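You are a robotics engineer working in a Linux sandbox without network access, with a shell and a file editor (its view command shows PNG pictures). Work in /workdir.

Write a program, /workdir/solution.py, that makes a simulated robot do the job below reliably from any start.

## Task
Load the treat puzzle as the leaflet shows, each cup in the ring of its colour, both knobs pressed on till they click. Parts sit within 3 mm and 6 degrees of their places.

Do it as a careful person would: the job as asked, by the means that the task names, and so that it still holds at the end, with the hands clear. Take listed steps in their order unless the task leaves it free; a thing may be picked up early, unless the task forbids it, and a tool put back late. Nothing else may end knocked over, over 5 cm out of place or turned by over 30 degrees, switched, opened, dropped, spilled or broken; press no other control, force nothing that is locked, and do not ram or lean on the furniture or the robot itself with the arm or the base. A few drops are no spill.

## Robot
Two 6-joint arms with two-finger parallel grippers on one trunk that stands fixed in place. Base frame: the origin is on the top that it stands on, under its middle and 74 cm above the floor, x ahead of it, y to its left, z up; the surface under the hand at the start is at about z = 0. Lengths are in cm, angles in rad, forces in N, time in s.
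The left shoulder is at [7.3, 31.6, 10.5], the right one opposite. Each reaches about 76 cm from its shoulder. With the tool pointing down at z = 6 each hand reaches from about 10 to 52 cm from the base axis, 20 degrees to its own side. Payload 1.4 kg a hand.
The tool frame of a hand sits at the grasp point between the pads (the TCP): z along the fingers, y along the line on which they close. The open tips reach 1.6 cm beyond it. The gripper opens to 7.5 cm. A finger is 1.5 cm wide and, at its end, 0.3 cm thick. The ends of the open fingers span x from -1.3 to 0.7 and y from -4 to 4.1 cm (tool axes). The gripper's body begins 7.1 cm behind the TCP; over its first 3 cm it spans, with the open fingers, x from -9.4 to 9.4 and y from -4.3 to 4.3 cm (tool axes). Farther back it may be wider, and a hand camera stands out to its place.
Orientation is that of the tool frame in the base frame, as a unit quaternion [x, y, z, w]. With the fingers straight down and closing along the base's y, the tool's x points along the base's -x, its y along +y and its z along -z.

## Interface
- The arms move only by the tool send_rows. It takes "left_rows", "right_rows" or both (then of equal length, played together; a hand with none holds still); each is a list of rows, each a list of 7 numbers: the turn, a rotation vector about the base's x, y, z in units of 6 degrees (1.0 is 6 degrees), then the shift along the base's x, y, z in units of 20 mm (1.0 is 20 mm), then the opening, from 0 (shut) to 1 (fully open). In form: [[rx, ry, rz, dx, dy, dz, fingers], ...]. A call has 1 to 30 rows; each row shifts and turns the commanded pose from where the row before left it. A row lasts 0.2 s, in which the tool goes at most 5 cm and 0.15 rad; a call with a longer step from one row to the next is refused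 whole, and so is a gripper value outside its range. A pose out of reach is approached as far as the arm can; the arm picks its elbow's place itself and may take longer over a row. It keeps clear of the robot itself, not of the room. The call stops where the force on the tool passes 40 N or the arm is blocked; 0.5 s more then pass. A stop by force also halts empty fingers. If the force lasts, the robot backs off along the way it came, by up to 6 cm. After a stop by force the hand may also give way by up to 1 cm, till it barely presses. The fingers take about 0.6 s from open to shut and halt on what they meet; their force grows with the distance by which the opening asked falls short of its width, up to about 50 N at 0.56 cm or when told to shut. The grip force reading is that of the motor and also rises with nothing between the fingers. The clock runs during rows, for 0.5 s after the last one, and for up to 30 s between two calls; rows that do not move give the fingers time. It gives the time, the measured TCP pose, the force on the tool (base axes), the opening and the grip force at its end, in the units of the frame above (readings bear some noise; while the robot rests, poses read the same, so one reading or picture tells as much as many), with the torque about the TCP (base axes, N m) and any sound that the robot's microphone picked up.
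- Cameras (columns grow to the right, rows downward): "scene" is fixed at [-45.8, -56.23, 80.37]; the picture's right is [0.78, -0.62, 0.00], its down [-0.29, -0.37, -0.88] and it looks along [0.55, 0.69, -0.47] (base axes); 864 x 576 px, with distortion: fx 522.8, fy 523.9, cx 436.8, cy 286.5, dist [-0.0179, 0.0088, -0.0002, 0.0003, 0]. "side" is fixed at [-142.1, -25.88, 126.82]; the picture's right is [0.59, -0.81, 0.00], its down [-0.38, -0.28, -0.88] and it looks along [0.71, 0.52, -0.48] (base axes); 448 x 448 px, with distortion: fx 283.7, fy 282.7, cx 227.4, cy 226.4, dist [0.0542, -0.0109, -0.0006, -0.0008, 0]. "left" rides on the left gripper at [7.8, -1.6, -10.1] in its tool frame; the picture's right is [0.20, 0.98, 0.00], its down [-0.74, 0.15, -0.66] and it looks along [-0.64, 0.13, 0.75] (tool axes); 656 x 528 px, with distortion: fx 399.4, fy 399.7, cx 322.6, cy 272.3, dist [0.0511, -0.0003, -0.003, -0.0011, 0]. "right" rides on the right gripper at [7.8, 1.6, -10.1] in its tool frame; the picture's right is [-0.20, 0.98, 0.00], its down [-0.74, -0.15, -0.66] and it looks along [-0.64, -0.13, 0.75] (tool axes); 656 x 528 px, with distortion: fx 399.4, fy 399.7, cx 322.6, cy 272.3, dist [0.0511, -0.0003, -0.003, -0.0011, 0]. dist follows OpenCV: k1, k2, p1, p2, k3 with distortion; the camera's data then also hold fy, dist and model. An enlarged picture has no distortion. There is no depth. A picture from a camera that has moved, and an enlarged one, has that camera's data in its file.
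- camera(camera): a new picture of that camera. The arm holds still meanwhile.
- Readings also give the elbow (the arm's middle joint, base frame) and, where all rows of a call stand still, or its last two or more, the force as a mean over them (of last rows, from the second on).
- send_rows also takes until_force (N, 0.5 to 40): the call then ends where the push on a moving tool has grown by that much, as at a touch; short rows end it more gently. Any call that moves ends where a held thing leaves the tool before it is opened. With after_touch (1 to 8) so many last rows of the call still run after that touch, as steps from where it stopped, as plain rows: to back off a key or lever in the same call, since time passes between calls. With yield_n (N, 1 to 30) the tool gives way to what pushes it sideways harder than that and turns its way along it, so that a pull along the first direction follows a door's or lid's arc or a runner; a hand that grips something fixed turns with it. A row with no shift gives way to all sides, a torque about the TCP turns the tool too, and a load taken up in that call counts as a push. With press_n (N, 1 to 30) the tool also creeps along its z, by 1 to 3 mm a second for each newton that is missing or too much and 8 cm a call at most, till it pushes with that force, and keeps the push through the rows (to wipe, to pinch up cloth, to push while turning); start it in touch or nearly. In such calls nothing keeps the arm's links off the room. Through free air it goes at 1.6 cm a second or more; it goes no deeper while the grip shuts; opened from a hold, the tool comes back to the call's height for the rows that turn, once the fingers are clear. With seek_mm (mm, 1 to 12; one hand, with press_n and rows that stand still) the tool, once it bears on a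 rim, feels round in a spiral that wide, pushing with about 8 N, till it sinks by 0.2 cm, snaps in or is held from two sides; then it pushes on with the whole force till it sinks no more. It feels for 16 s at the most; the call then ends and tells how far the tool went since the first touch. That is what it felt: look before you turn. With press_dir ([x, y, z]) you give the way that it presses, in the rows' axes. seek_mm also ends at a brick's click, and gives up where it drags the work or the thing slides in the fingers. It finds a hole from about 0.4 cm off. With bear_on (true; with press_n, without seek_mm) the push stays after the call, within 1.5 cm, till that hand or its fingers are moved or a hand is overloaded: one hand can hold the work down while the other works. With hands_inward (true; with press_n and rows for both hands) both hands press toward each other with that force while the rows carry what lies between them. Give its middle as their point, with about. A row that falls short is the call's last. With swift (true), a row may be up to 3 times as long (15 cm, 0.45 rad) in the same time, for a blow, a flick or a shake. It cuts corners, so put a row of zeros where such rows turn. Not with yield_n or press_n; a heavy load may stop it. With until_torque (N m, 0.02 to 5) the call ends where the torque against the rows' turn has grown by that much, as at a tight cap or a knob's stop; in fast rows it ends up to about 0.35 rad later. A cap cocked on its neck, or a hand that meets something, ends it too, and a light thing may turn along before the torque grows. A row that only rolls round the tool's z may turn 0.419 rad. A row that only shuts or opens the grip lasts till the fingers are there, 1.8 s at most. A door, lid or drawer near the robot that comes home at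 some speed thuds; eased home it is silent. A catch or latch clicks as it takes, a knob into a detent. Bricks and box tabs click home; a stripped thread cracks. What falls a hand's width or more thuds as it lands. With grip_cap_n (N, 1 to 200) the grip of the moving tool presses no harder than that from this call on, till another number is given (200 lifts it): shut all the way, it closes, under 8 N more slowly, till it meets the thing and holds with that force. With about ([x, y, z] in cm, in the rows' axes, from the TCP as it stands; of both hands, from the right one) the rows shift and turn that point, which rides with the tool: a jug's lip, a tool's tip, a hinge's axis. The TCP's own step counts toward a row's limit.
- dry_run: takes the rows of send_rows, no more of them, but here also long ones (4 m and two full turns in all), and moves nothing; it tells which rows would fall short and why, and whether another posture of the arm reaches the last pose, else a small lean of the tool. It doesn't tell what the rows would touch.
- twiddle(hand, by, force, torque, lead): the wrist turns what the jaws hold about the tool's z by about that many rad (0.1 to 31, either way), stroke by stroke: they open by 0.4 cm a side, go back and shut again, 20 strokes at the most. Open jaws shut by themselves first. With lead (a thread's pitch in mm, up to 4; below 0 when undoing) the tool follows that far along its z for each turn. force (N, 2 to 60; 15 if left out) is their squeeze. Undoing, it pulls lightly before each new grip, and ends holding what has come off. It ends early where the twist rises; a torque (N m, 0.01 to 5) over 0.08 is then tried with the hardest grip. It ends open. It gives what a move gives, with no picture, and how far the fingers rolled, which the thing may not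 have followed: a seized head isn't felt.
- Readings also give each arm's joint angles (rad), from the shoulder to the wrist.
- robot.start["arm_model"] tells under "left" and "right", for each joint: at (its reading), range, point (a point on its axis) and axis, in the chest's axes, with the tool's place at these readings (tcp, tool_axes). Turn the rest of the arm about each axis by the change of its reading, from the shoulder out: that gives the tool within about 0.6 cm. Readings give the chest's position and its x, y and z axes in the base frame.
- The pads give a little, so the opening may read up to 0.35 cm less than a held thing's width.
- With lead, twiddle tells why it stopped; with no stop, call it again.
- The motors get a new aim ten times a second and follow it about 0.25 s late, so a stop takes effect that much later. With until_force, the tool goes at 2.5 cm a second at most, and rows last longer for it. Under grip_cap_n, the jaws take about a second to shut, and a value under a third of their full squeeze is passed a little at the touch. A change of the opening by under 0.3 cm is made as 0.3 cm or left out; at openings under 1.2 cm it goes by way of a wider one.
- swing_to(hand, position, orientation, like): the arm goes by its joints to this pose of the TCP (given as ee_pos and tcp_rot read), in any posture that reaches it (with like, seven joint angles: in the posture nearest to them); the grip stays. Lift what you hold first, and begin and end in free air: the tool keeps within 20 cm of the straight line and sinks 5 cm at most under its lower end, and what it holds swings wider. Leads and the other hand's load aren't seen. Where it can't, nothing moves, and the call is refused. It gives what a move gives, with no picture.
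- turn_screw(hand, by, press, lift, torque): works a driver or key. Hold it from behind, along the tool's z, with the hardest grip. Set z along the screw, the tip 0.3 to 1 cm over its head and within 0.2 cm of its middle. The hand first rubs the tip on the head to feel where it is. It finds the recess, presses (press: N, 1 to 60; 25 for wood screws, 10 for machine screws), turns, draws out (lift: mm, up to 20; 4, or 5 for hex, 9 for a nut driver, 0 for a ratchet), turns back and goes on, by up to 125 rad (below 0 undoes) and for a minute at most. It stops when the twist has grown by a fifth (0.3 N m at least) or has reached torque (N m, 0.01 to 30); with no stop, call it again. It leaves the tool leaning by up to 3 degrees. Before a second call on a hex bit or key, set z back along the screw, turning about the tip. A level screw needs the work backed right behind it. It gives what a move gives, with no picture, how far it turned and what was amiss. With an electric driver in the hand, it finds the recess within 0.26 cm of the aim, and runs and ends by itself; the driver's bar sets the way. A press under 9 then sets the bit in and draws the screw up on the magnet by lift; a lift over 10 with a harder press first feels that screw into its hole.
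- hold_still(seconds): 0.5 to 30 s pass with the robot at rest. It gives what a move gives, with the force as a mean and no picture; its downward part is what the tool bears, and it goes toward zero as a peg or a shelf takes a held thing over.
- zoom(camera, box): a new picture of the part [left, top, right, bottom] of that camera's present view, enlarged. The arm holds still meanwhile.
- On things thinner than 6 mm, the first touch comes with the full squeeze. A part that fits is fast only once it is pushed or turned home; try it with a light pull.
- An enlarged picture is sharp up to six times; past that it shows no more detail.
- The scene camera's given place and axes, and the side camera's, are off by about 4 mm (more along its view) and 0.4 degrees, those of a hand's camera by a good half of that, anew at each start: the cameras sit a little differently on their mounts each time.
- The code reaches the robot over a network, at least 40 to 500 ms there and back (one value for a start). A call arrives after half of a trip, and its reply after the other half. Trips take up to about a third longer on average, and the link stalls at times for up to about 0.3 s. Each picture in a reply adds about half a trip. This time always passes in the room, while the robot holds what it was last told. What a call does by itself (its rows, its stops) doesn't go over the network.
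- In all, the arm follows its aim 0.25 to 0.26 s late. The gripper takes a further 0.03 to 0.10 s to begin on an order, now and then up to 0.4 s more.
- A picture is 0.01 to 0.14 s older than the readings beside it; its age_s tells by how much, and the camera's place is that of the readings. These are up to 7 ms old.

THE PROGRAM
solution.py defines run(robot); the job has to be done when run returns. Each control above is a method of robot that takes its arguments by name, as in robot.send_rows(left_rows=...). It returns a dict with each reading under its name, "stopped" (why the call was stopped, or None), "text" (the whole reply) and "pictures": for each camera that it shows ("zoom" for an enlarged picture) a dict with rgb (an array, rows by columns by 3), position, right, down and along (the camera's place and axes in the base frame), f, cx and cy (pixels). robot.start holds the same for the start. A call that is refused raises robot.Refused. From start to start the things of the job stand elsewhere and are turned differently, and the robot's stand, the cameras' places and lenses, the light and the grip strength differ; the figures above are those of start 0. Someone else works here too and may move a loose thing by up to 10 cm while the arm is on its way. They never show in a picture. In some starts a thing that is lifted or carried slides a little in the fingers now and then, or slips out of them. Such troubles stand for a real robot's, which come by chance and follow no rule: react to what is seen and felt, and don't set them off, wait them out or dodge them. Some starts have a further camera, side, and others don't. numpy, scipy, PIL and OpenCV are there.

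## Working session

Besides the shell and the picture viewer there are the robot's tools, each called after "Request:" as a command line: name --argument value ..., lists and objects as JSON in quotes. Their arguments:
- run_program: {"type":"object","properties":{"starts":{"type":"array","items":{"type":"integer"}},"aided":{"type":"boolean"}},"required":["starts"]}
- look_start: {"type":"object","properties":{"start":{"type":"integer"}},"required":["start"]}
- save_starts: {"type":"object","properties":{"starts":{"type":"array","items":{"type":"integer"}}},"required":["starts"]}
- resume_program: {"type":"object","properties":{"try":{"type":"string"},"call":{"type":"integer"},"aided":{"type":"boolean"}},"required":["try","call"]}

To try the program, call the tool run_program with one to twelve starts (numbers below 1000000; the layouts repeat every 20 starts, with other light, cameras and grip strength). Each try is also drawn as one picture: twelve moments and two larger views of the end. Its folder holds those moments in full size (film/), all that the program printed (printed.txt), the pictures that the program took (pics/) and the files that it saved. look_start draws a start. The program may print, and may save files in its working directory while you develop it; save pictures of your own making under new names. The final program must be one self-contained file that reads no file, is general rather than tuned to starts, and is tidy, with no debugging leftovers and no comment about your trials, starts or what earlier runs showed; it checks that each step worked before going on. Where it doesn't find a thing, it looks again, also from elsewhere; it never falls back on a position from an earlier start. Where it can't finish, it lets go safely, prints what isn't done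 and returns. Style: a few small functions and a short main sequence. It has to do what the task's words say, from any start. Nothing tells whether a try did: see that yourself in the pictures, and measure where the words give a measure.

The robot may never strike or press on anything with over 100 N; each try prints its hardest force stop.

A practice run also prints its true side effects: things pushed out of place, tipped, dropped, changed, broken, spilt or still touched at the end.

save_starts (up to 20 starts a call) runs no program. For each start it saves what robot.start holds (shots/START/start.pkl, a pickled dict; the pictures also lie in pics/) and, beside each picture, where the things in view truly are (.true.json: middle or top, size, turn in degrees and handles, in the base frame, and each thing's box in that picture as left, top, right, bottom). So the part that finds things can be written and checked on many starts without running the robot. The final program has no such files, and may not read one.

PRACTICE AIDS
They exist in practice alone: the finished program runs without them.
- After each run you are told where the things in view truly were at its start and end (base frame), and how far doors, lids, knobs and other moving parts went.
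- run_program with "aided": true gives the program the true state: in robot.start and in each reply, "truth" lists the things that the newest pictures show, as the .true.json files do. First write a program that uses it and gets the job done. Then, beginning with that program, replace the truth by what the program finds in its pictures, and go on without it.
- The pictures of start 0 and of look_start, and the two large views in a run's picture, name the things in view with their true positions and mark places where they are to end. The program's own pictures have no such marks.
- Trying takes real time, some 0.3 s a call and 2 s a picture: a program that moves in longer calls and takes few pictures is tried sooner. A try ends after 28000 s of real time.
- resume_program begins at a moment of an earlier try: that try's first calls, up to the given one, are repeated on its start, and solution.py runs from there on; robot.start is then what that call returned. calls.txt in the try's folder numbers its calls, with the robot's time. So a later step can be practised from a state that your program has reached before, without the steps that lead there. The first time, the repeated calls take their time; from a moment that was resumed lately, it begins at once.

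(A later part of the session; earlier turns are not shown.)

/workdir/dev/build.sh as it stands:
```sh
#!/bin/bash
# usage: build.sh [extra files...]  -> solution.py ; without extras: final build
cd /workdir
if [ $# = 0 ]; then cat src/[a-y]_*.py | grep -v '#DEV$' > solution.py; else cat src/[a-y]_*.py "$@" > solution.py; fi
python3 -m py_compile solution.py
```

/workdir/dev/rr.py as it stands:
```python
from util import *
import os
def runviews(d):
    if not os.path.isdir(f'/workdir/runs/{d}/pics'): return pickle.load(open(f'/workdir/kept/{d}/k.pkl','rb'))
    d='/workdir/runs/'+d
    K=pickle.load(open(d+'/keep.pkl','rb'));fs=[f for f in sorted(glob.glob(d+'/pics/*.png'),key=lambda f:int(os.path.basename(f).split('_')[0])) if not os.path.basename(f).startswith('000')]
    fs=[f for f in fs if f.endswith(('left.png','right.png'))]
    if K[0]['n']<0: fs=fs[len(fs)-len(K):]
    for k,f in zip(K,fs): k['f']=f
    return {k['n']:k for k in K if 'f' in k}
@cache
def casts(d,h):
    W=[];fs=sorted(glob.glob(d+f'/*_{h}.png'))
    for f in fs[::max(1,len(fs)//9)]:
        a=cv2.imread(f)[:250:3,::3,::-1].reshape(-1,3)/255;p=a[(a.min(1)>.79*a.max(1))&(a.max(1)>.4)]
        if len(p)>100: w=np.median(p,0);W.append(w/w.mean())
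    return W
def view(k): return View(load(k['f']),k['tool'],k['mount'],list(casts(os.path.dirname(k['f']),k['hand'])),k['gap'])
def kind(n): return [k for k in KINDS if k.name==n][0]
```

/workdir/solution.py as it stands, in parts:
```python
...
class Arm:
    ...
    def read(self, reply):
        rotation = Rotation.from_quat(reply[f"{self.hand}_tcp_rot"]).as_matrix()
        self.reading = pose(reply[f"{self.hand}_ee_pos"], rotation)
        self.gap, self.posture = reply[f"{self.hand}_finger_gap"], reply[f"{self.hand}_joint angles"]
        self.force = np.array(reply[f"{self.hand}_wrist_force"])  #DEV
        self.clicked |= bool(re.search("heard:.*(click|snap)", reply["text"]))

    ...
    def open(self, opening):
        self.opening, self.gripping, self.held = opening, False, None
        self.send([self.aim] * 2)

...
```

```bash
cd /workdir; cat src/e_table.py src/f_plan.py
```

```text
# ---------------------------------------------------------------- what lies where

@dataclass(eq=False)
class Thing:
    kind: Kind
    pose: np.ndarray

    @property
    def middle(self):
        return apply(self.pose, self.kind.height / 2 * UP)

    @property
    def lean(self):
        return lean_of(self.pose)

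    @property
    def fallen(self):
        return self.lean > 35 * DEG and self.kind is not BONE

    def points(self):
        return apply(self.pose, mesh_of(self.kind))

    def pieces(self):
        """Its points in convex groups."""
        along = mesh_of(self.kind)[:, 0]
        groups = (abs(along) <= BONE_NECK, along >= BONE_NECK, along <= -BONE_NECK)
        return [self.points()[group] for group in groups if group.any()]

    def pillars(self):
        """Upright cylinders (x, y, radius, top) that together cover it."""
        discs = [(0, 0, self.kind.width / 2)]
        if self.kind is BONE:
            discs = ([(x, 0, BONE_SHAFT) for x in range(-8, 9, 2)]
                     + [(x, y, 1.8) for x in (-9.3, 9.3) for y in (-1.6, 1.6)])
        top = self.points()[:, 2].max()
        return [(*apply(self.pose, (x, y, self.kind.height / 2))[:2], radius, top) for x, y, radius in discs]


def rings(base, colours=RINGS):
    return [Thing(RING, base @ pose((*RINGS[colour], PLATE_TOP))) for colour in colours if colour in RINGS]


def off_ring(view, kind, base):
    """The view without the ring of a cup's own colour, against which its edge does not show."""
    return view.without(rings(base, [kind.colour]))


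class Table:
    """What the cameras have shown so far."""

    def __init__(self):
        self.todo = list(STEPS)
        self.base, self.base_lost = None, True
        self.middle = np.array([WORK_FRONT - 10, 0.0, 0.0])
        self.loose, self.vacated = [], []   # parts still to fit, and parts as they stood when taken
        self.failures = []                  # the tool's poses at setbacks
        self.unseen = self.grid(13)         # the places that the present round of searching has left

    def fitted(self, base):
        return [Thing(kind, base @ pose(seat)) for kind, seat in STEPS if (kind, seat) not in self.todo]

    def of_kind(self, kind, near=None, within=2.5):
        return [thing for thing in self.loose
                if thing.kind is kind and (near is None or apart(thing.middle, near) < within)]

    def stock_of(self, kind):
        """Where to begin looking for such a part."""
        return next((old.middle for old in self.vacated if old.kind is kind), self.middle)

    def grid(self, step):
        """Places all over the work area, apart from those where the robot stands."""
        places = [np.array([x, y, 2.0]) for x in np.arange(50, 0, -step)
                  for y in self.middle[1] + step * np.arange(-(42 // step), 42 // step + 1)]
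        return [place for place in places if all(apart(place, foot) > 7 for foot in (*FOOT.values(), 0))]

    def on_base(self, thing):
        return (abs(apply(inv(self.base), thing.middle)[:2]) < PLATE_HALF).all()

    def match_base(self, view, guess, slack, reach):
        """Matches the base as it looks with the parts fitted so far."""
        fitted = self.fitted(np.eye(4))
        pillars = np.reshape([pillar for thing in fitted for pillar in thing.pillars()], (-1, 4))

        def outline(eye):
            covered = any(thing.kind is BONE for thing in fitted)
            return [(colour, points[(seen := in_sight(points, eye, pillars))], tangents[seen])
                    for colour, points, tangents in base_outline(eye) + (cover_outline(eye) if covered else [])]
        return view.match(outline, guess, slack, reach)

    def note_base(self, arm, view):
        """The base's pose as this picture shows it, or None."""
        if np.sum(view.mask("teal") * view.clear) < 3000:
            return None
        matches = []
        for guess, least in [(guess_base(view), 80)] + [(self.base, 45)] * (self.base is not None):
            match = self.match_base(view, guess, slack(1 if arm.sightings else 3, 3, 1, 1), 45)
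            say("   base", match.hits, round(float(match.share), 2))  #DEV
            matches += [match] * int(match.hits > least and match.share > 0.55)
        if not matches:
            return None
        best = max(matches, key=lambda match: match.hits)
        if best.hits > 180 or (best.hits > 110 and not arm.sightings):
            arm.learn_level(best.pose)
        base = view.correct(arm.tool) @ best.pose
        if self.base is None:
            self.middle = base[:3, 3]
            self.unseen = self.grid(13)
        self.base, self.base_lost = pose((*base[:2, 3], 0), turn(heading(base[:, 0]) * UP)), False
        return base

    def candidates(self, view, base):
        """What looks like a part still to fit, as (match, kind); one may have dropped into the next seat."""
        for thing in [Thing(kind, base @ pose(seat)) for kind, seat in self.todo[:1]] + self.of_kind(BONE):
            match = off_ring(view, thing.kind, base).match(outline_of(thing.kind), thing.pose, slack(3, 3, 1, 1), 32)
            if match.share > 0.55:
                yield match, thing.kind
        for kind in dict(self.todo):
            needed, trusted = kind is self.todo[0][0], off_ring(view, kind, base)
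            for match in find_bone(view, needed) if kind is BONE else find_turned(view, trusted, kind, needed):
                yield match, kind

    def loose_in(self, view, base):
        """The parts in a picture that are not fitted yet."""
        seen = []
        for match, kind in sorted(self.candidates(view, base), key=lambda pair: -pair[0].share):
            thing = Thing(kind, match.pose)
            known = seen + [other for other in self.fitted(base) if other.kind is kind]
            if (match.hits > (50 if kind is BONE else 20 if kind in CUPS and self.on_base(thing) else 36)
                    and -1.5 < thing.middle[2] < 8 and norm(thing.middle - view.camera[:3, 3]) < 40
                    and view.fills(thing) and all(view.aside(thing.middle, other.middle) > 1.1 for other in known)):
                seen.append(thing)
        return seen

    def seated(self, view, base, kind, seat):
        """Whether a part sits in its seat, or None where the picture does not tell."""
        thing, fitted = Thing(kind, base @ pose(seat)), self.fitted(base)
        view = view.without([other for other in fitted if other.middle[2] > thing.middle[2] + 0.4])
        under = view.mask("teal") + view.mask("mint") * (kind in CUPS)
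        if view.sample(under * view.clear, view.project(thing.middle + 0.7 * spokes(12))[None]).mean() > 0.8:
            return False
        if kind in TREATS and norm(thing.middle - view.camera[:3, 3]) < SIGHT:
            view = view.without([other for other in fitted if apart(other.middle, thing.middle) > 1])
            match = match_near(view, kind, thing.middle)
            miss = view.aside(thing.middle, Thing(kind, match.pose).middle)
            if match.score > SURE and not 0.2 < miss < 0.3:
                return bool(miss <= 0.2)
        return None

    def check_seats(self, view, base):
        """Reopens the step of a part that has left its seat, and closes that of a treat that has dropped into it."""
        for step in STEPS:
            fitted = step not in self.todo
            if self.seated(view, base, *step) is (not fitted):
                self.todo = sorted(set(self.todo) ^ {step}, key=STEPS.index)
                raise Setback(f"a {step[0].name} has {'left' if fitted else 'dropped into'} its seat")

    def note(self, arm, view):
        """Takes in all that a picture shows, and gives the base's pose in it, or None."""
        base = self.note_base(arm, view)
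        if self.base is None:
            return None
        if base is not None:
            self.check_seats(view, base)
        seen = self.loose_in(view, self.base if base is None else base)

        def outdated(old):
            return (any(new.kind is old.kind and (old.kind in (BONE, *CUPS) or apart(new.middle, old.middle) < 2.5)
                        for new in seen)
                    or old.kind is not BONE and view.shows(old.middle))

        self.loose = [old for old in self.loose if not outdated(old)] + seen
        self.unseen = [place for place in self.unseen if not view.shows(place)]
        say("   seen", arm.hand, " ".join(f"{t.kind.name[:4]}{t.pose[:3, 3].round(1)}" + (f"L{t.pose[2, 2]:.2f}" * int(t.pose[2, 2] < .99)) for t in seen))  #DEV
        return base

    def pillars(self, but=None):
        """All that the hand could run into, as upright cylinders (x, y, radius, top)."""
        rim = np.array([(1, 1, 0), (-1, 1, 0), (-1, -1, 0), (1, -1, 0), (1, 1, 0)]) * (np.r_[PLATE_HALF, 0] - 2)
        discs = [(place, 2, PLATE_TOP) for place in polyline("", rim, 40)[1]]
        discs += [((x, 0, 0), POST_RADIUS, POST_TOP) for x in (-POST_X, POST_X)]
        things = self.loose + self.fitted(self.base) + rings(self.base)
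        return np.array([(*apply(self.base, place)[:2], radius, top) for place, radius, top in discs]
                        + [pillar for thing in things if thing is not but for pillar in thing.pillars()])

    def spots_for(self, thing):
        """Free, level poses in which it can be put down: where parts have stood."""
        stood = self.vacated
        if thing.kind is BONE:
            stood = [old for old in (*stood, thing) if old.kind is BONE and not self.on_base(old)][:1]
        spots = [old.pose @ pose((along, 0, 0)) for old in stood[:len(STEPS)]
                 for along in ((-6, -3, 0, 3, 6) if old.kind is BONE else (0,))]
        return [spot for spot in spots
                if clearance(Thing(thing.kind, spot).points(), self.pillars(but=thing)) > 0.7]


# ---------------------------------------------------------------- choosing a grip

@dataclass
class Carry:
    """A way to move a thing: the tool's poses to take it and to put it, as (cost, pose), the best first."""
    thing: Thing
    arm: Arm
    takes: list
    puts: list
    extra: float
    direct: bool = True     # to its seat

    @property
    def take(self):
        return self.takes[0][1]

    @property
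    def put(self):
        return self.puts[0][1]

    @property
    def cost(self):
        return self.takes[0][0] + self.puts[0][0] + self.extra


@cache
def gripper_points(opening):
    """Points all over the fingers and the underside of the gripper's body, in tool axes."""
    points = [(x, y, -7.1) for x in np.linspace(-9.4, 9.4, 15) for y in np.linspace(-4.3, 4.3, 7)]
    for z in np.linspace(-6, TIP, 12):
        edge, thickness = -0.62 - 0.88 * (TIP - z), np.interp(z, FINGER[:3, 2], FINGER[:3, 1])
        points += [(edge + k * (0.7 - edge), side * (opening / 2 + k * thickness), z)
                   for k in np.linspace(0, 1, 6) for side in (-1, 1)]
    return np.array(points)


def clearance(points, pillars):
    aside = norm(points[:, None, :2] - pillars[:, :2], axis=2) - pillars[:, 2]
    return np.maximum(aside, 2 * (points[:, None, 2] - pillars[:, 3])).min()


def awkwardness(arm, tool, kind, pillars):
    """How near a pose comes to the joints' limits, the robot itself, other things and unknown ground beyond them."""
    room = min(arm.leeway(tool), arm.leeway(shifted(tool, 4.5 * UP)))
    points = apply(tool, gripper_points(kind.opening))
    if room < 0.04 or points[:, 2].min() < -1.5:
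        return np.inf
    pillars = pillars[norm(pillars[:, :2] - apply(tool, TIP * UP)[:2], axis=1) > 1]
    ahead = (points[:, 0] - 0.6 * points[:, 2]).max() - max(pillars[:, 0].max(), tool[0, 3], WORK_FRONT)
    trunk_room = norm(points[:, :2], axis=1).min()
    return (10 * max(1.2 - clearance(points, pillars), 0) ** 2 + 30 * max(0.35 - room, 0) ** 2
            + 0.2 * max(2.5 - arm.shoulder_room(tool), 0) ** 2 + 0.08 * max(10 - trunk_room, 0) ** 2
            + 0.3 * max(ahead - 1, 0) + 0.15 * abs(joints_at(arm.hand, tool)[5]))


def cheapest_first(options):
    return sorted(options, key=lambda option: option[0])


def rated(table, arm, thing, tools, facing=None):
    """The tool poses that are in reach, as (cost, pose), the best first."""
    options, pillars = [], table.pillars(but=thing)
    for tool in tools:
        cost = awkwardness(arm, tool, thing.kind, pillars)
        cost += sum((norm(turn_between(old, tool)) < 0.3) / 2 + (old[:3, 1] @ tool[:3, 1]) ** 2 * (old[2, 3] < 7)
                    for old in table.failures if apart(old[:3, 3], tool[:3, 3]) < 3)
        if facing is not None:
            cost += 0.04 * (facing - tool[:3, 3])[:2] @ tool[:2, 0]
        if cost < np.inf:
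            options.append((cost, tool))
    return cheapest_first(options)


def all_round(frame, grip, kind):
    return [frame @ pose(rotation=turn(spin * DEG * UP)) @ grip for spin in range(0, 360, 180 if kind is BONE else 15)]


def pads_at(place, bearing, tilt):
    return pose(place, hand_turn(bearing, tilt)) @ pose((PAD - TIP) * UP)


def less_rolled(thing):
    """The pose to plan a grip by: the wrist follows a bone that leans on its edge only part of the way."""
    if thing.kind is not BONE or abs(thing.pose[2, 1]) < 0.4:
        return thing.pose
    roll = turn((-24 * DEG * np.sign(thing.pose[2, 1]), 0, 0))
    return pose(thing.middle, thing.pose[:3, :3] @ roll) @ pose(-BONE_TOP / 2 * UP)


def carries(table, arms, thing, goal):
    """The ways to take a standing thing to a goal."""
    kind, tilts = thing.kind, np.array([0, -8, -16, -24, -31, 8, 16]) * DEG
    offsets = (-3.7, -5.2, 0, 3) if kind is BONE else (0,)      # at the first, the camera sees both holes
    for arm, tilt, offset in product(arms, tilts, offsets):
        grip = pads_at((offset, 0, kind.tips + PAD + 0.55 * abs(tilt)), 0, tilt)
        takes = rated(table, arm, thing, all_round(less_rolled(thing), grip, kind))
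        puts = takes and rated(table, arm, thing, all_round(goal, grip, kind), table.base[:3, 3])
        if puts:
            yield Carry(thing, arm, takes, puts, 10 * tilt ** 2 + 0.1 * abs(offset - offsets[0]))


def tipped_puts(table, arm, thing, take, tilt):
    """The rated poses to put a fallen thing down with the hand at another tilt: on its foot, or on its side."""
    put = pads_at((0, 0, 0), 0, tilt)
    tipped = Thing(thing.kind, put @ inv(take) @ thing.pose)
    put, lean = shifted(put, -tipped.points()[:, 2].min() * UP), tipped.lean / DEG
    if not (lean < 35 or 85 < lean < 112):
        return []
    tools = [tool for spot in table.spots_for(thing) for tool in all_round(spot, put, thing.kind)[::2]]
    if tipped.fallen:       # the wrist can lean over its top end only if that does not point away from the arm
        tools = [tool for tool in tools
                 if (tool @ inv(take) @ thing.pose)[:2, 2] @ (tool[:3, 3] - FOOT[arm.hand])[:2] < (5 if tilt else -15)]
    extra = 6 + abs(lean - min(thing.lean / DEG, 100)) / 15 if tipped.fallen else (lean / 18) ** 2
    return [(cost + extra, tool) for cost, tool in rated(table, arm, thing, tools)]


def rightings(table, arms, thing):
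    """The ways to tip a fallen thing back: the hand takes it leaning one way and puts it leaning the other."""
    tilts = np.array([0, -0.5, 0.5, -0.8, 0.8, -1, 1]) * (45 if thing.kind in CUPS else 37) * DEG
    skews = np.arange(-90, 90, 15) if thing.lean > 170 * DEG else (0, -20, 20)
    for arm, side, tilt in product(arms, (0, np.pi), tilts):
        def grip(skew):
            return pads_at(thing.middle + 0.1 * UP, heading(thing.pose[:, 2]) + side + skew * DEG, tilt)

        takes = [(cost + 1.5 * bool(skew), tool)
                 for skew in skews for cost, tool in rated(table, arm, thing, [grip(skew)])]
        for other in tilts[tilts * tilt <= 0]:
            if takes and (puts := tipped_puts(table, arm, thing, grip(0), other)):
                yield Carry(thing, arm, cheapest_first(takes), puts, tilt ** 2 + other ** 2, direct=False)
```

```bash
cd /workdir; cat src/g_look.py src/h_steps.py
```

```text
# ---------------------------------------------------------------- looking round

class Stuck(Exception):
    """The job cannot be finished."""


class Bench:
    """Both arms and what they know of the table."""

    def __init__(self, robot):
        self.arms, self.table = {hand: Arm(robot, hand) for hand in FOOT}, Table()
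        self.arm = self.arms["left"]        # the one at work

    def rest(self, hand):
        arm, bearing = self.arms[hand], np.sign(FOOT[hand][1]) * 35 * DEG
        tool = pose(FOOT[hand] + turn(bearing * UP) @ (22, 0, LOOKOUT_HEIGHT), hand_turn(bearing))
        if norm((tool - arm.tool)[:3, 3]) > 3:
            arm.travel(tool)

    def use(self, hand):
        """Gives an arm, with the other one out of its way."""
        self.rest("left" if hand == "right" else "right")
        self.arm = self.arms[hand]
        return self.arm


def lookouts(table, arm, place, aside):
    """Poses over the work area from which a hand's camera sees a place."""
    for distance, angle, tilt in product((4, 12, 20), (0, 0.6, -0.6, 1.2, -1.2), (0, -15 * DEG)):
        bearing = heading(place - FOOT[arm.hand]) + aside + angle
        spot = (*place[:2], LOOKOUT_HEIGHT) - turn(bearing * UP) @ (distance, 0, 0)
        tool = pose(spot, hand_turn(bearing, tilt))
        if (13 < spot[0] < WORK_FRONT and abs(spot - table.middle)[1] < 36 and apart(spot, FOOT[arm.hand]) > 17
                and (distance > 4 or not tilt) and arm.leeway(tool) > 0.06):
            yield tool


def look_at(bench, place, aside=0.0, hands=tuple(FOOT)):
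    for hand in sorted(hands, key=lambda hand: apart(place, FOOT[hand])):
        for tool in islice(lookouts(bench.table, bench.arms[hand], place, aside), 5):
            arm = bench.use(hand)
            if arm.can_pass(tool):
                arm.travel(tool, OPEN)
                say("LOOK", hand, place[:2], tool[:2, 3])  #DEV
                bench.table.note(arm, view := arm.look())
                return view


def search(bench, name, found, near):
    """Looks over the table from near to far, and again from other sides, till found() holds."""
    table, asides = bench.table, [0.0, 0.0, -1.0, 1.0]
    while not found():
        if not table.unseen:
            table.unseen, asides = table.grid(6), asides[1:]
            if not asides:
                raise Stuck(f"no {name} found")
        place = table.unseen.pop(np.argmin([apart(place, near) for place in table.unseen]))
        look_at(bench, place, asides[0])


def find_base(bench):
    """Finds the base, and shows it to each hand so that both know which way is level."""
    table = bench.table
    search(bench, "base", lambda: not table.base_lost, table.middle)
    for hand, aside in product(FOOT, (0, 0.4, -0.4)):
        if not bench.arms[hand].sightings:
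            look_at(bench, table.base[:3, 3], aside, [hand])


def inspect(bench):
    """Looks at every fitted part, so that one that has gone is noticed."""
    places = [thing.middle for thing in bench.table.fitted(bench.table.base)] + [bench.table.base[:3, 3]]
    while places:
        if view := look_at(bench, places.pop()):
            places = [place for place in places if not view.shows(place)]


# ---------------------------------------------------------------- taking and putting down

def drawn_back(tool):
    """The pose from which the camera has a good view of a grip."""
    return lifted(tool @ pose(-6.5 * UP))


def beyond(tool, depth):
    """A pose that much deeper, with room for the cameras to shift it toward the robot."""
    return shifted(tool, (-0.5, 0, 0)) @ pose(depth * UP)


def choose(bench, options):
    """The best carry that an arm can really go, or None. Poses that are blocked are struck off."""
    while options := [carry for carry in options if carry.takes and carry.puts]:
        carry = min(options, key=lambda carry: carry.cost)
        arm, depth = bench.use(carry.arm.hand), PRESS_DEPTH if carry.thing.kind is KNOB else 0.6
        if not arm.can_pass(drawn_back(carry.take), carry.take, beyond(carry.take, 0.3)):
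            del carry.takes[0]
        elif not arm.can_pass(lifted(carry.take), lifted(carry.put), beyond(carry.put, depth)):
            del carry.puts[0]
        else:
            return carry


def relays(bench, thing, goal):
    """The ways to put a thing down where it can be taken on to its goal."""
    table, arms = bench.table, bench.arms.values()
    for spot in [spot for spot in table.spots_for(thing) if apart(spot[:3, 3], thing.middle) > 2]:
        if onward := choose(bench, carries(table, arms, Thing(thing.kind, spot), goal)):
            for carry in carries(table, arms, thing, spot):
                yield replace(carry, extra=carry.extra + onward.cost + 1, direct=False)


def plan(bench, kind, seat):
    """The best carry for a step: straight to the seat, or else to where the part can be taken better."""
    table, arms, goal = bench.table, bench.arms.values(), bench.table.base @ pose(seat)
    things = [thing for thing in table.of_kind(kind) if table.on_base(thing)] or table.of_kind(kind)
    options = [carry for thing in things if not thing.fallen for carry in carries(table, arms, thing, goal)]
    if (best := choose(bench, options)) and best.cost < 3:
        return best
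    for thing in things:
        options += rightings(table, arms, thing) if thing.fallen else relays(bench, thing, goal)
    if best := choose(bench, options):
        return best
    table.loose = [thing for thing in table.loose if thing not in things]
    raise Setback(f"no way to take the {kind.name}")


def spun_like(frame, like, kind):
    """The same pose of a part, turned about its own axis till its y runs as the other's does."""
    spin = heading(frame[:3, :3].T @ like[:3, 1]) - np.pi / 2
    return frame @ pose(rotation=turn((np.round(spin / np.pi) * np.pi if kind is BONE else spin) * UP))


def hover(table, arm, thing, tool):
    """Goes over a thing and looks at it again, as it may have been moved."""
    arm.travel(drawn_back(tool), thing.kind.opening)
    table.note(arm, arm.look())
    if thing in table.loose:
        table.loose.remove(thing)
    near = table.of_kind(thing.kind, thing.middle, within=4)
    if not near:
        raise Setback(f"the {thing.kind.name} is not where it was seen")
    found = min(near, key=lambda other: apart(other.middle, thing.middle))
    found.pose = same_end_up(found.pose, thing.pose[:3, 2], thing.kind)
    return found


def close_in(table, arm, thing, grip):
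    """Brings the open fingers down round a thing, measuring it again on the way."""
    kind, closing = thing.kind, (thing.pose @ grip)[:3, 1]
    for height in (kind.height - kind.tips + 0.9, 0.3):
        arm.settle(shifted(thing.pose @ grip, height * (UP - closing[2] * closing)), within=0.15)
        match = off_ring(arm.look(), kind, table.base).match(outline_of(kind), thing.pose, slack(0.5, 1, 0.4, 0.4))
        say("   pick", 10 * (match.pose - thing.pose)[:3, 3], match.hits, round(match.share, 2))  #DEV
        if match.share < 0.45:
            raise Setback(f"the {kind.name} has moved")
        thing.pose = match.pose
    arm.settle(thing.pose @ grip, within=0.1, tries=3)


def take(table, arm, thing, tool):
    """Grips a thing as planned, and lifts it a little."""
    kind, grip = thing.kind, inv(spun_like(thing.pose, tool, thing.kind)) @ tool
    planned = awkwardness(arm, tool, kind, table.pillars(but=thing))
    thing = hover(table, arm, thing, tool)
    thing.pose = spun_like(thing.pose, tool, kind)
    needed = thing.pose @ grip
    if (awkwardness(arm, needed, kind, table.pillars(but=thing)) > planned + 3
            or norm(turn_between(tool, needed)) > 15 * DEG or not arm.can_pass(lifted(needed), needed)):
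        raise Setback(f"the {kind.name} needs another grip")
    close_in(table, arm, thing, grip)
    say("   open", 10 * (arm.tool - thing.pose @ grip)[:3, 3], arm.gap)  #DEV
    arm.shut(kind.squeeze)
    say("   shut", 10 * (arm.tool - thing.pose @ grip)[:3, 3], arm.gap)  #DEV
    if abs(arm.gap - kind.width) > 0.6:
        raise Setback(f"the fingers missed the {kind.name}")
    held = inv(arm.tool) @ thing.pose
    if arm.gap < kind.width + 0.3:      # the pads have squared it
        held = pose(held[:3, 3] * (1, 0, 1), turn(swing(held[:3, 1], np.eye(3)[1])) @ held[:3, :3])
    arm.held, arm.parking = Thing(kind, held), arm.tool
    table.loose.remove(thing)
    if thing.lean < 4 * DEG and not table.on_base(thing):
        table.vacated.append(thing)
    arm.move(shifted(arm.tool, UP), pace=0.2)


def put_down(arm):
    """Lowers the held part till it stands: at its parking place, or as near to it as the arm gets."""
    with suppress(Setback):
        arm.travel(arm.parking)
        for height in (4.5, 0.8):
            arm.settle(shifted(arm.parking, height * UP), within=0.3)
    if arm.held:
        with suppress(Setback):
            arm.lower(shifted(arm.tool, (TIP - arm.tool[2, 3]) * UP))


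def let_go(arm):
    """Opens no wider than on the way down, as the fingers could jam in a ring, and lifts the hand."""
    arm.open(min(arm.gap + 1.1, arm.opening))
    try:
        arm.move(lifted(arm.tool), pace=0.3)
    except Setback:         # the way up is blocked, so back the way it came
        arm.move(arm.aloft, pace=0.3)
    arm.open(OPEN)


# ---------------------------------------------------------------- fitting a part

def in_hand(arm):
    if not arm.held:
        raise Setback("the part has slipped")
    return Thing(arm.held.kind, arm.tool @ arm.held.pose)


def survey(table, arm, seat):
    """From over the seat, measures how the part lies in the fingers, and gives the base's pose."""
    view, part, expected = arm.look(), in_hand(arm), apply(table.base, seat)
    kept = view.match(outline_of(part.kind), part.pose, slack(0.3, 0.5, 0.05, 0.05), 5)
    slid = view.match(outline_of(part.kind), part.pose, np.array([DEG, 8 * DEG, DEG, 0.5, 0.05, 0.7]), 32)
    best = slid if slid.share > 0.5 and slid.hits > 1.4 * kept.hits + 3 else kept
    say("   held", 10 * (inv(part.pose) @ best.pose)[:3, 3], turn_vector((inv(part.pose) @ best.pose)[:3, :3]) / DEG, kept.hits, slid.hits, round(best.share, 2), "SLID" * (best is slid))  #DEV
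    if best.share < 0.3:
        raise Setback(f"the {part.kind.name} has turned in the fingers")
    arm.held.pose = inv(view.tool) @ best.pose
    base = table.note(arm, view.without([in_hand(arm)]))
    table.base_lost = base is None
    if table.base_lost or apart(apply(base, seat), expected) > 4.5:
        raise Setback("the base is not where it was seen")
    if table.of_kind(part.kind, apply(base, seat)):
        raise Setback(f"a {part.kind.name} is in the way")
    return base


def sight(table, view, base, part, doubt=1):
    """The base's pose in a picture from close by."""
    match = table.match_base(view.without([part]), base, doubt * slack(0.5, 0.7, 0.3, 0.3), 20)
    say("   sight", match.hits, round(match.share, 2), 10 * (match.pose - base)[:3, 3])  #DEV
    if match.hits < 25 or match.share < 0.4:
        raise Setback("the base has moved")
    return match.pose


def offset(part, goal):
    """The part's pose in the frame of its goal."""
    return inv(spun_like(goal, part.pose, part.kind)) @ part.pose


def tool_for(arm, goal):
    """The tool's pose that brings the held part to the goal."""
    return spun_like(goal, arm.tool, arm.held.kind) @ inv(arm.held.pose)


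def line_up(table, arm, base, seat):
    """Brings the held part right over its seat, just clear of the rim or post."""
    over = pose(seat + (arm.held.kind.entry + 0.3) * UP)
    arm.settle(tool_for(arm, base @ pose((*seat[:2], POST_TOP + 0.6))), within=0.5)
    arm.settle(tool_for(arm, base @ shifted(over, 0.3 * UP)), within=0.15)
    for attempt in range(8):
        base = sight(table, arm.look(), base, in_hand(arm))
        truth_check(in_hand(arm), base)  #DEV
        miss = offset(in_hand(arm), base @ over)[:3, 3]
        say("   miss", 10 * miss)  #DEV
        if norm(miss * (1, 1, 0.2)) < 0.08 + 0.01 * attempt:
            return base
        arm.settle(tool_for(arm, base @ over), within=0.06)
    raise Setback(f"the {arm.held.kind.name} does not line up")


def insert(table, arm, base, seat):
    """Lowers the lined-up part into its seat, and tells whether it is home."""
    kind, goal = arm.held.kind, base @ pose(seat)
    arm.clicked = False
    arm.lower(tool_for(arm, goal))
    if kind not in TREATS and offset(in_hand(arm), goal)[2, 3] > 0.6 * kind.entry:
        arm.press([10], seek_mm=5)
    if kind is KNOB:
        arm.press([12, 16, 20, 24, 27, 30, 30, 30])
        return arm.clicked
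    miss = offset(in_hand(arm), sight(table, arm.look(), base, in_hand(arm)) @ pose(seat))[:3, 3]
    say("   seated?", 10 * miss)  #DEV
    return norm(miss[:2]) < 0.3 and miss[2] < (0.25 if kind is BONE else 0.36)


def confirm(table, arm, kind, seat):
    """Sees that the part has stayed in its seat."""
    view = arm.look()
    base = sight(table, view, table.base, Thing(kind, table.base @ pose(seat)), 3)
    match = off_ring(view, kind, base).match(outline_of(kind), base @ pose(seat), slack(0.5, 1, 0.3, 0.03), 8)
    say("RESULT", kind.name, 10 * (inv(base @ pose(seat)) @ match.pose)[:3, 3], match.hits, round(match.share, 2))  #DEV
    truth_check(Thing(kind, match.pose), base)  #DEV
    part = Thing(kind, match.pose)
    if match.share < 0.4 or not view.fills(part) or norm(offset(part, base @ pose(seat))[:2, 3]) > 0.26:
        raise Setback(f"the {kind.name} has not stayed in its seat")


def fit(table, arm, seat, tool):
    kind = arm.held.kind
    for _ in range(2):
        arm.travel(tool)
        base = line_up(table, arm, survey(table, arm, seat), seat)
        if insert(table, arm, base, seat):
            with suppress(Setback):
                let_go(arm)
            return None if kind is KNOB else confirm(table, arm, kind, seat)
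    raise Setback(f"the {kind.name} does not go in")


# ---------------------------------------------------------------- the job

def clear_hand(arm):
    """Puts back what the hand still holds, and lifts it clear."""
    if arm.held:
        put_down(arm)
    let_go(arm)


def recover(bench):
    """Empties the hand, and looks at how things lie now."""
    clear_hand(bench.arm)
    bench.table.unseen = bench.table.grid(13)
    bench.table.note(bench.arm, bench.arm.look())


def advance(bench, kind, seat, near):
    """Finds a step's part and moves it: into its seat (True), or else to where it can be taken better."""
    table = bench.table
    if table.base_lost:
        find_base(bench)
    if kind is BONE:
        inspect(bench)
    search(bench, kind.name, lambda: table.of_kind(kind), table.stock_of(kind) if near is None else near)
    carry = plan(bench, kind, seat)
    say("PLAN", kind.name, carry.direct, carry.arm.hand, round(carry.cost, 1), "tilt", round(np.arcsin(carry.take[2, 0]) / DEG), carry.take[:3, 3], round(heading(-carry.take[:, 0]) / DEG), carry.put[:3, 3], round(heading(-carry.put[:, 0]) / DEG), "tilt", round(np.arcsin(carry.put[2, 0]) / DEG))  #DEV
    arm = bench.use(carry.arm.hand)
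    take(table, arm, carry.thing, carry.take)
    if not carry.direct:
        arm.parking = carry.put
        return False
    fit(table, arm, seat, carry.put)
    table.todo.remove((kind, seat))
    if not table.todo:
        inspect(bench)
    return True


def load(bench):
    """Works through the leaflet, and tries a step again after a setback."""
    table, tries, went_in = bench.table, Counter(), True
    while table.todo:
        step = kind, seat = table.todo[0]
        tries[step] += 1
        if tries[step] > ATTEMPTS:
            raise Stuck(f"the {kind.name} could not be fitted")
        try:
            if not went_in:
                recover(bench)
            went_in = advance(bench, kind, seat, None if went_in else bench.arm.tool[:3, 3])
        except (Setback, bench.arm.robot.Refused) as setback:
            say("SETBACK", setback)  #DEV
            print(f"Setback: {setback}")
            table.failures.append(bench.arm.tool)
            went_in = False


def run(robot):
    robot = _Spy(robot)  #DEV
    bench = Bench(robot)
    try:
        load(bench)
        print("The puzzle is loaded.")
    except Stuck as reason:
        print(f"Stopped: {reason}. Not fitted:", ", ".join(kind.name for kind, _ in bench.table.todo))
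    for hand, arm in bench.arms.items():
        with suppress(Setback, robot.Refused):
            clear_hand(arm)
            bench.rest(hand)
```

```bash
cd /workdir; dev/build.sh; wc -l solution.py; python3 -m pyflakes solution.py 2>&1 | head; awk 'length>120' solution.py | wc -l; grep -n "say(\|keep(\|truth\|_Spy\|strain(\|open(" solution.py; cat > /tmp/unused.py <<'E'
import ast,collections
src=open('/workdir/solution.py').read()
t=ast.parse(src)
defs=[]
for n in ast.walk(t):
    if isinstance(n,(ast.FunctionDef,ast.ClassDef)): defs.append(n.name)
    if isinstance(n,ast.Name) and isinstance(n.ctx,ast.Store): defs.append(n.id)
    if isinstance(n,ast.Attribute) and isinstance(n.ctx,ast.Store): defs.append(n.attr)
    if isinstance(n,ast.alias): defs.append(n.asname or n.name)
    if isinstance(n,ast.arg): defs.append(n.arg)
loads=collections.Counter()
for n in ast.walk(t):
    if isinstance(n,ast.Name) and isinstance(n.ctx,ast.Load): loads[n.id]+=1
    if isinstance(n,ast.Attribute) and isinstance(n.ctx,ast.Load): loads[n.attr]+=1
print("unused:",sorted({d for d in defs if not loads[d]}))
import builtins
print("undefined:",sorted({n.id for n in ast.walk(t) if isinstance(n,ast.Name) and isinstance(n.ctx,ast.Load) and n.id not in defs and not hasattr(builtins,n.id)}))
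# per function unused args / locals
for f in ast.walk(t):
    if isinstance(f,ast.FunctionDef):
        l={n.id for n in ast.walk(f) if isinstance(n,ast.Name) and isinstance(n.ctx,ast.Load)}
        s={n.id for n in ast.walk(f) if isinstance(n,ast.Name) and isinstance(n.ctx,ast.Store)}|{a.arg for a in f.args.args}
        u=[x for x in s-l if not x.startswith('_') and x!='self']
        if u: print(f.name,u)
E
python3 /tmp/unused.py; cat dev/chk.py; cat dev/ends.py; ls runs | tail -15
```

```text
1483 solution.py
python3.13: No module named pyflakes
0
789:    def open(self, opening):
1316:    arm.open(min(arm.gap + 1.1, arm.opening))
1321:    arm.open(OPEN)
unused: ['_', '__init__', '_eye', 'run']
undefined: ['reason', 'setback']
"""chk.py 'bx by yaw  x y z  x y z ...' ... : mm from the nearest seat of that height"""
import sys,numpy as np
S={2.6:[(x,0) for x in(-4.4,0,4.4)]+[(a*4.6,b*6.6) for a in(-1,1) for b in(-1,1)],3.7:[(a*4.6,b*6.6) for a in(-1,1) for b in(-1,1)],3.1:[(0,0)],5.7:[(-8.8,0),(8.8,0)]}
for a in sys.argv[1:]:
    v=np.array(a.replace(',',' ').split(),float).reshape(-1,3);b=v[0];o=[]
    for x,y,z in v[1:]:
        p=complex(x-b[0],y-b[1])*np.exp(-1j*np.radians(b[2]));o.append(round(10*min(abs(p-complex(*s)) for s in S[z]),1))
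    print([float(x) for x in o])
from rr import *
import sys
ims=[];lab=[]
for d in sorted(glob.glob(f'../runs/{sys.argv[1]}_*')):
    fs=sorted(glob.glob(d+'/pics/*.png'),key=lambda f:int(os.path.basename(f).split('_')[0]))
    ims.append(cv2.resize(cv2.imread(fs[-1])[:440],None,fx=.45,fy=.45,interpolation=cv2.INTER_AREA));lab.append(d[-3:])
cv2.imwrite('/tmp/a.png',mont(ims,4,lab))
040_start516
040_start518
040_start519
041_start600
041_start602
041_start605
041_start606
041_start607
041_start608
041_start609
041_start611
041_start613
041_start614
041_start615
041_start617
```

```bash
cd /workdir/dev; ls ../runs/041_start600 ../runs/041_start600/pics | head -20; python3 ends.py 041; cp ../solution.py ../final_v1.py
```

```text
../runs/041_start600:
calls.txt
film
film.png
keep.pkl
log.txt
pics
printed.txt
solution.py

../runs/041_start600/pics:
000_left.json
000_left.png
000_right.json
000_right.png
000_scene.json
000_scene.png
000_side.json
000_side.png
007_left.json
```

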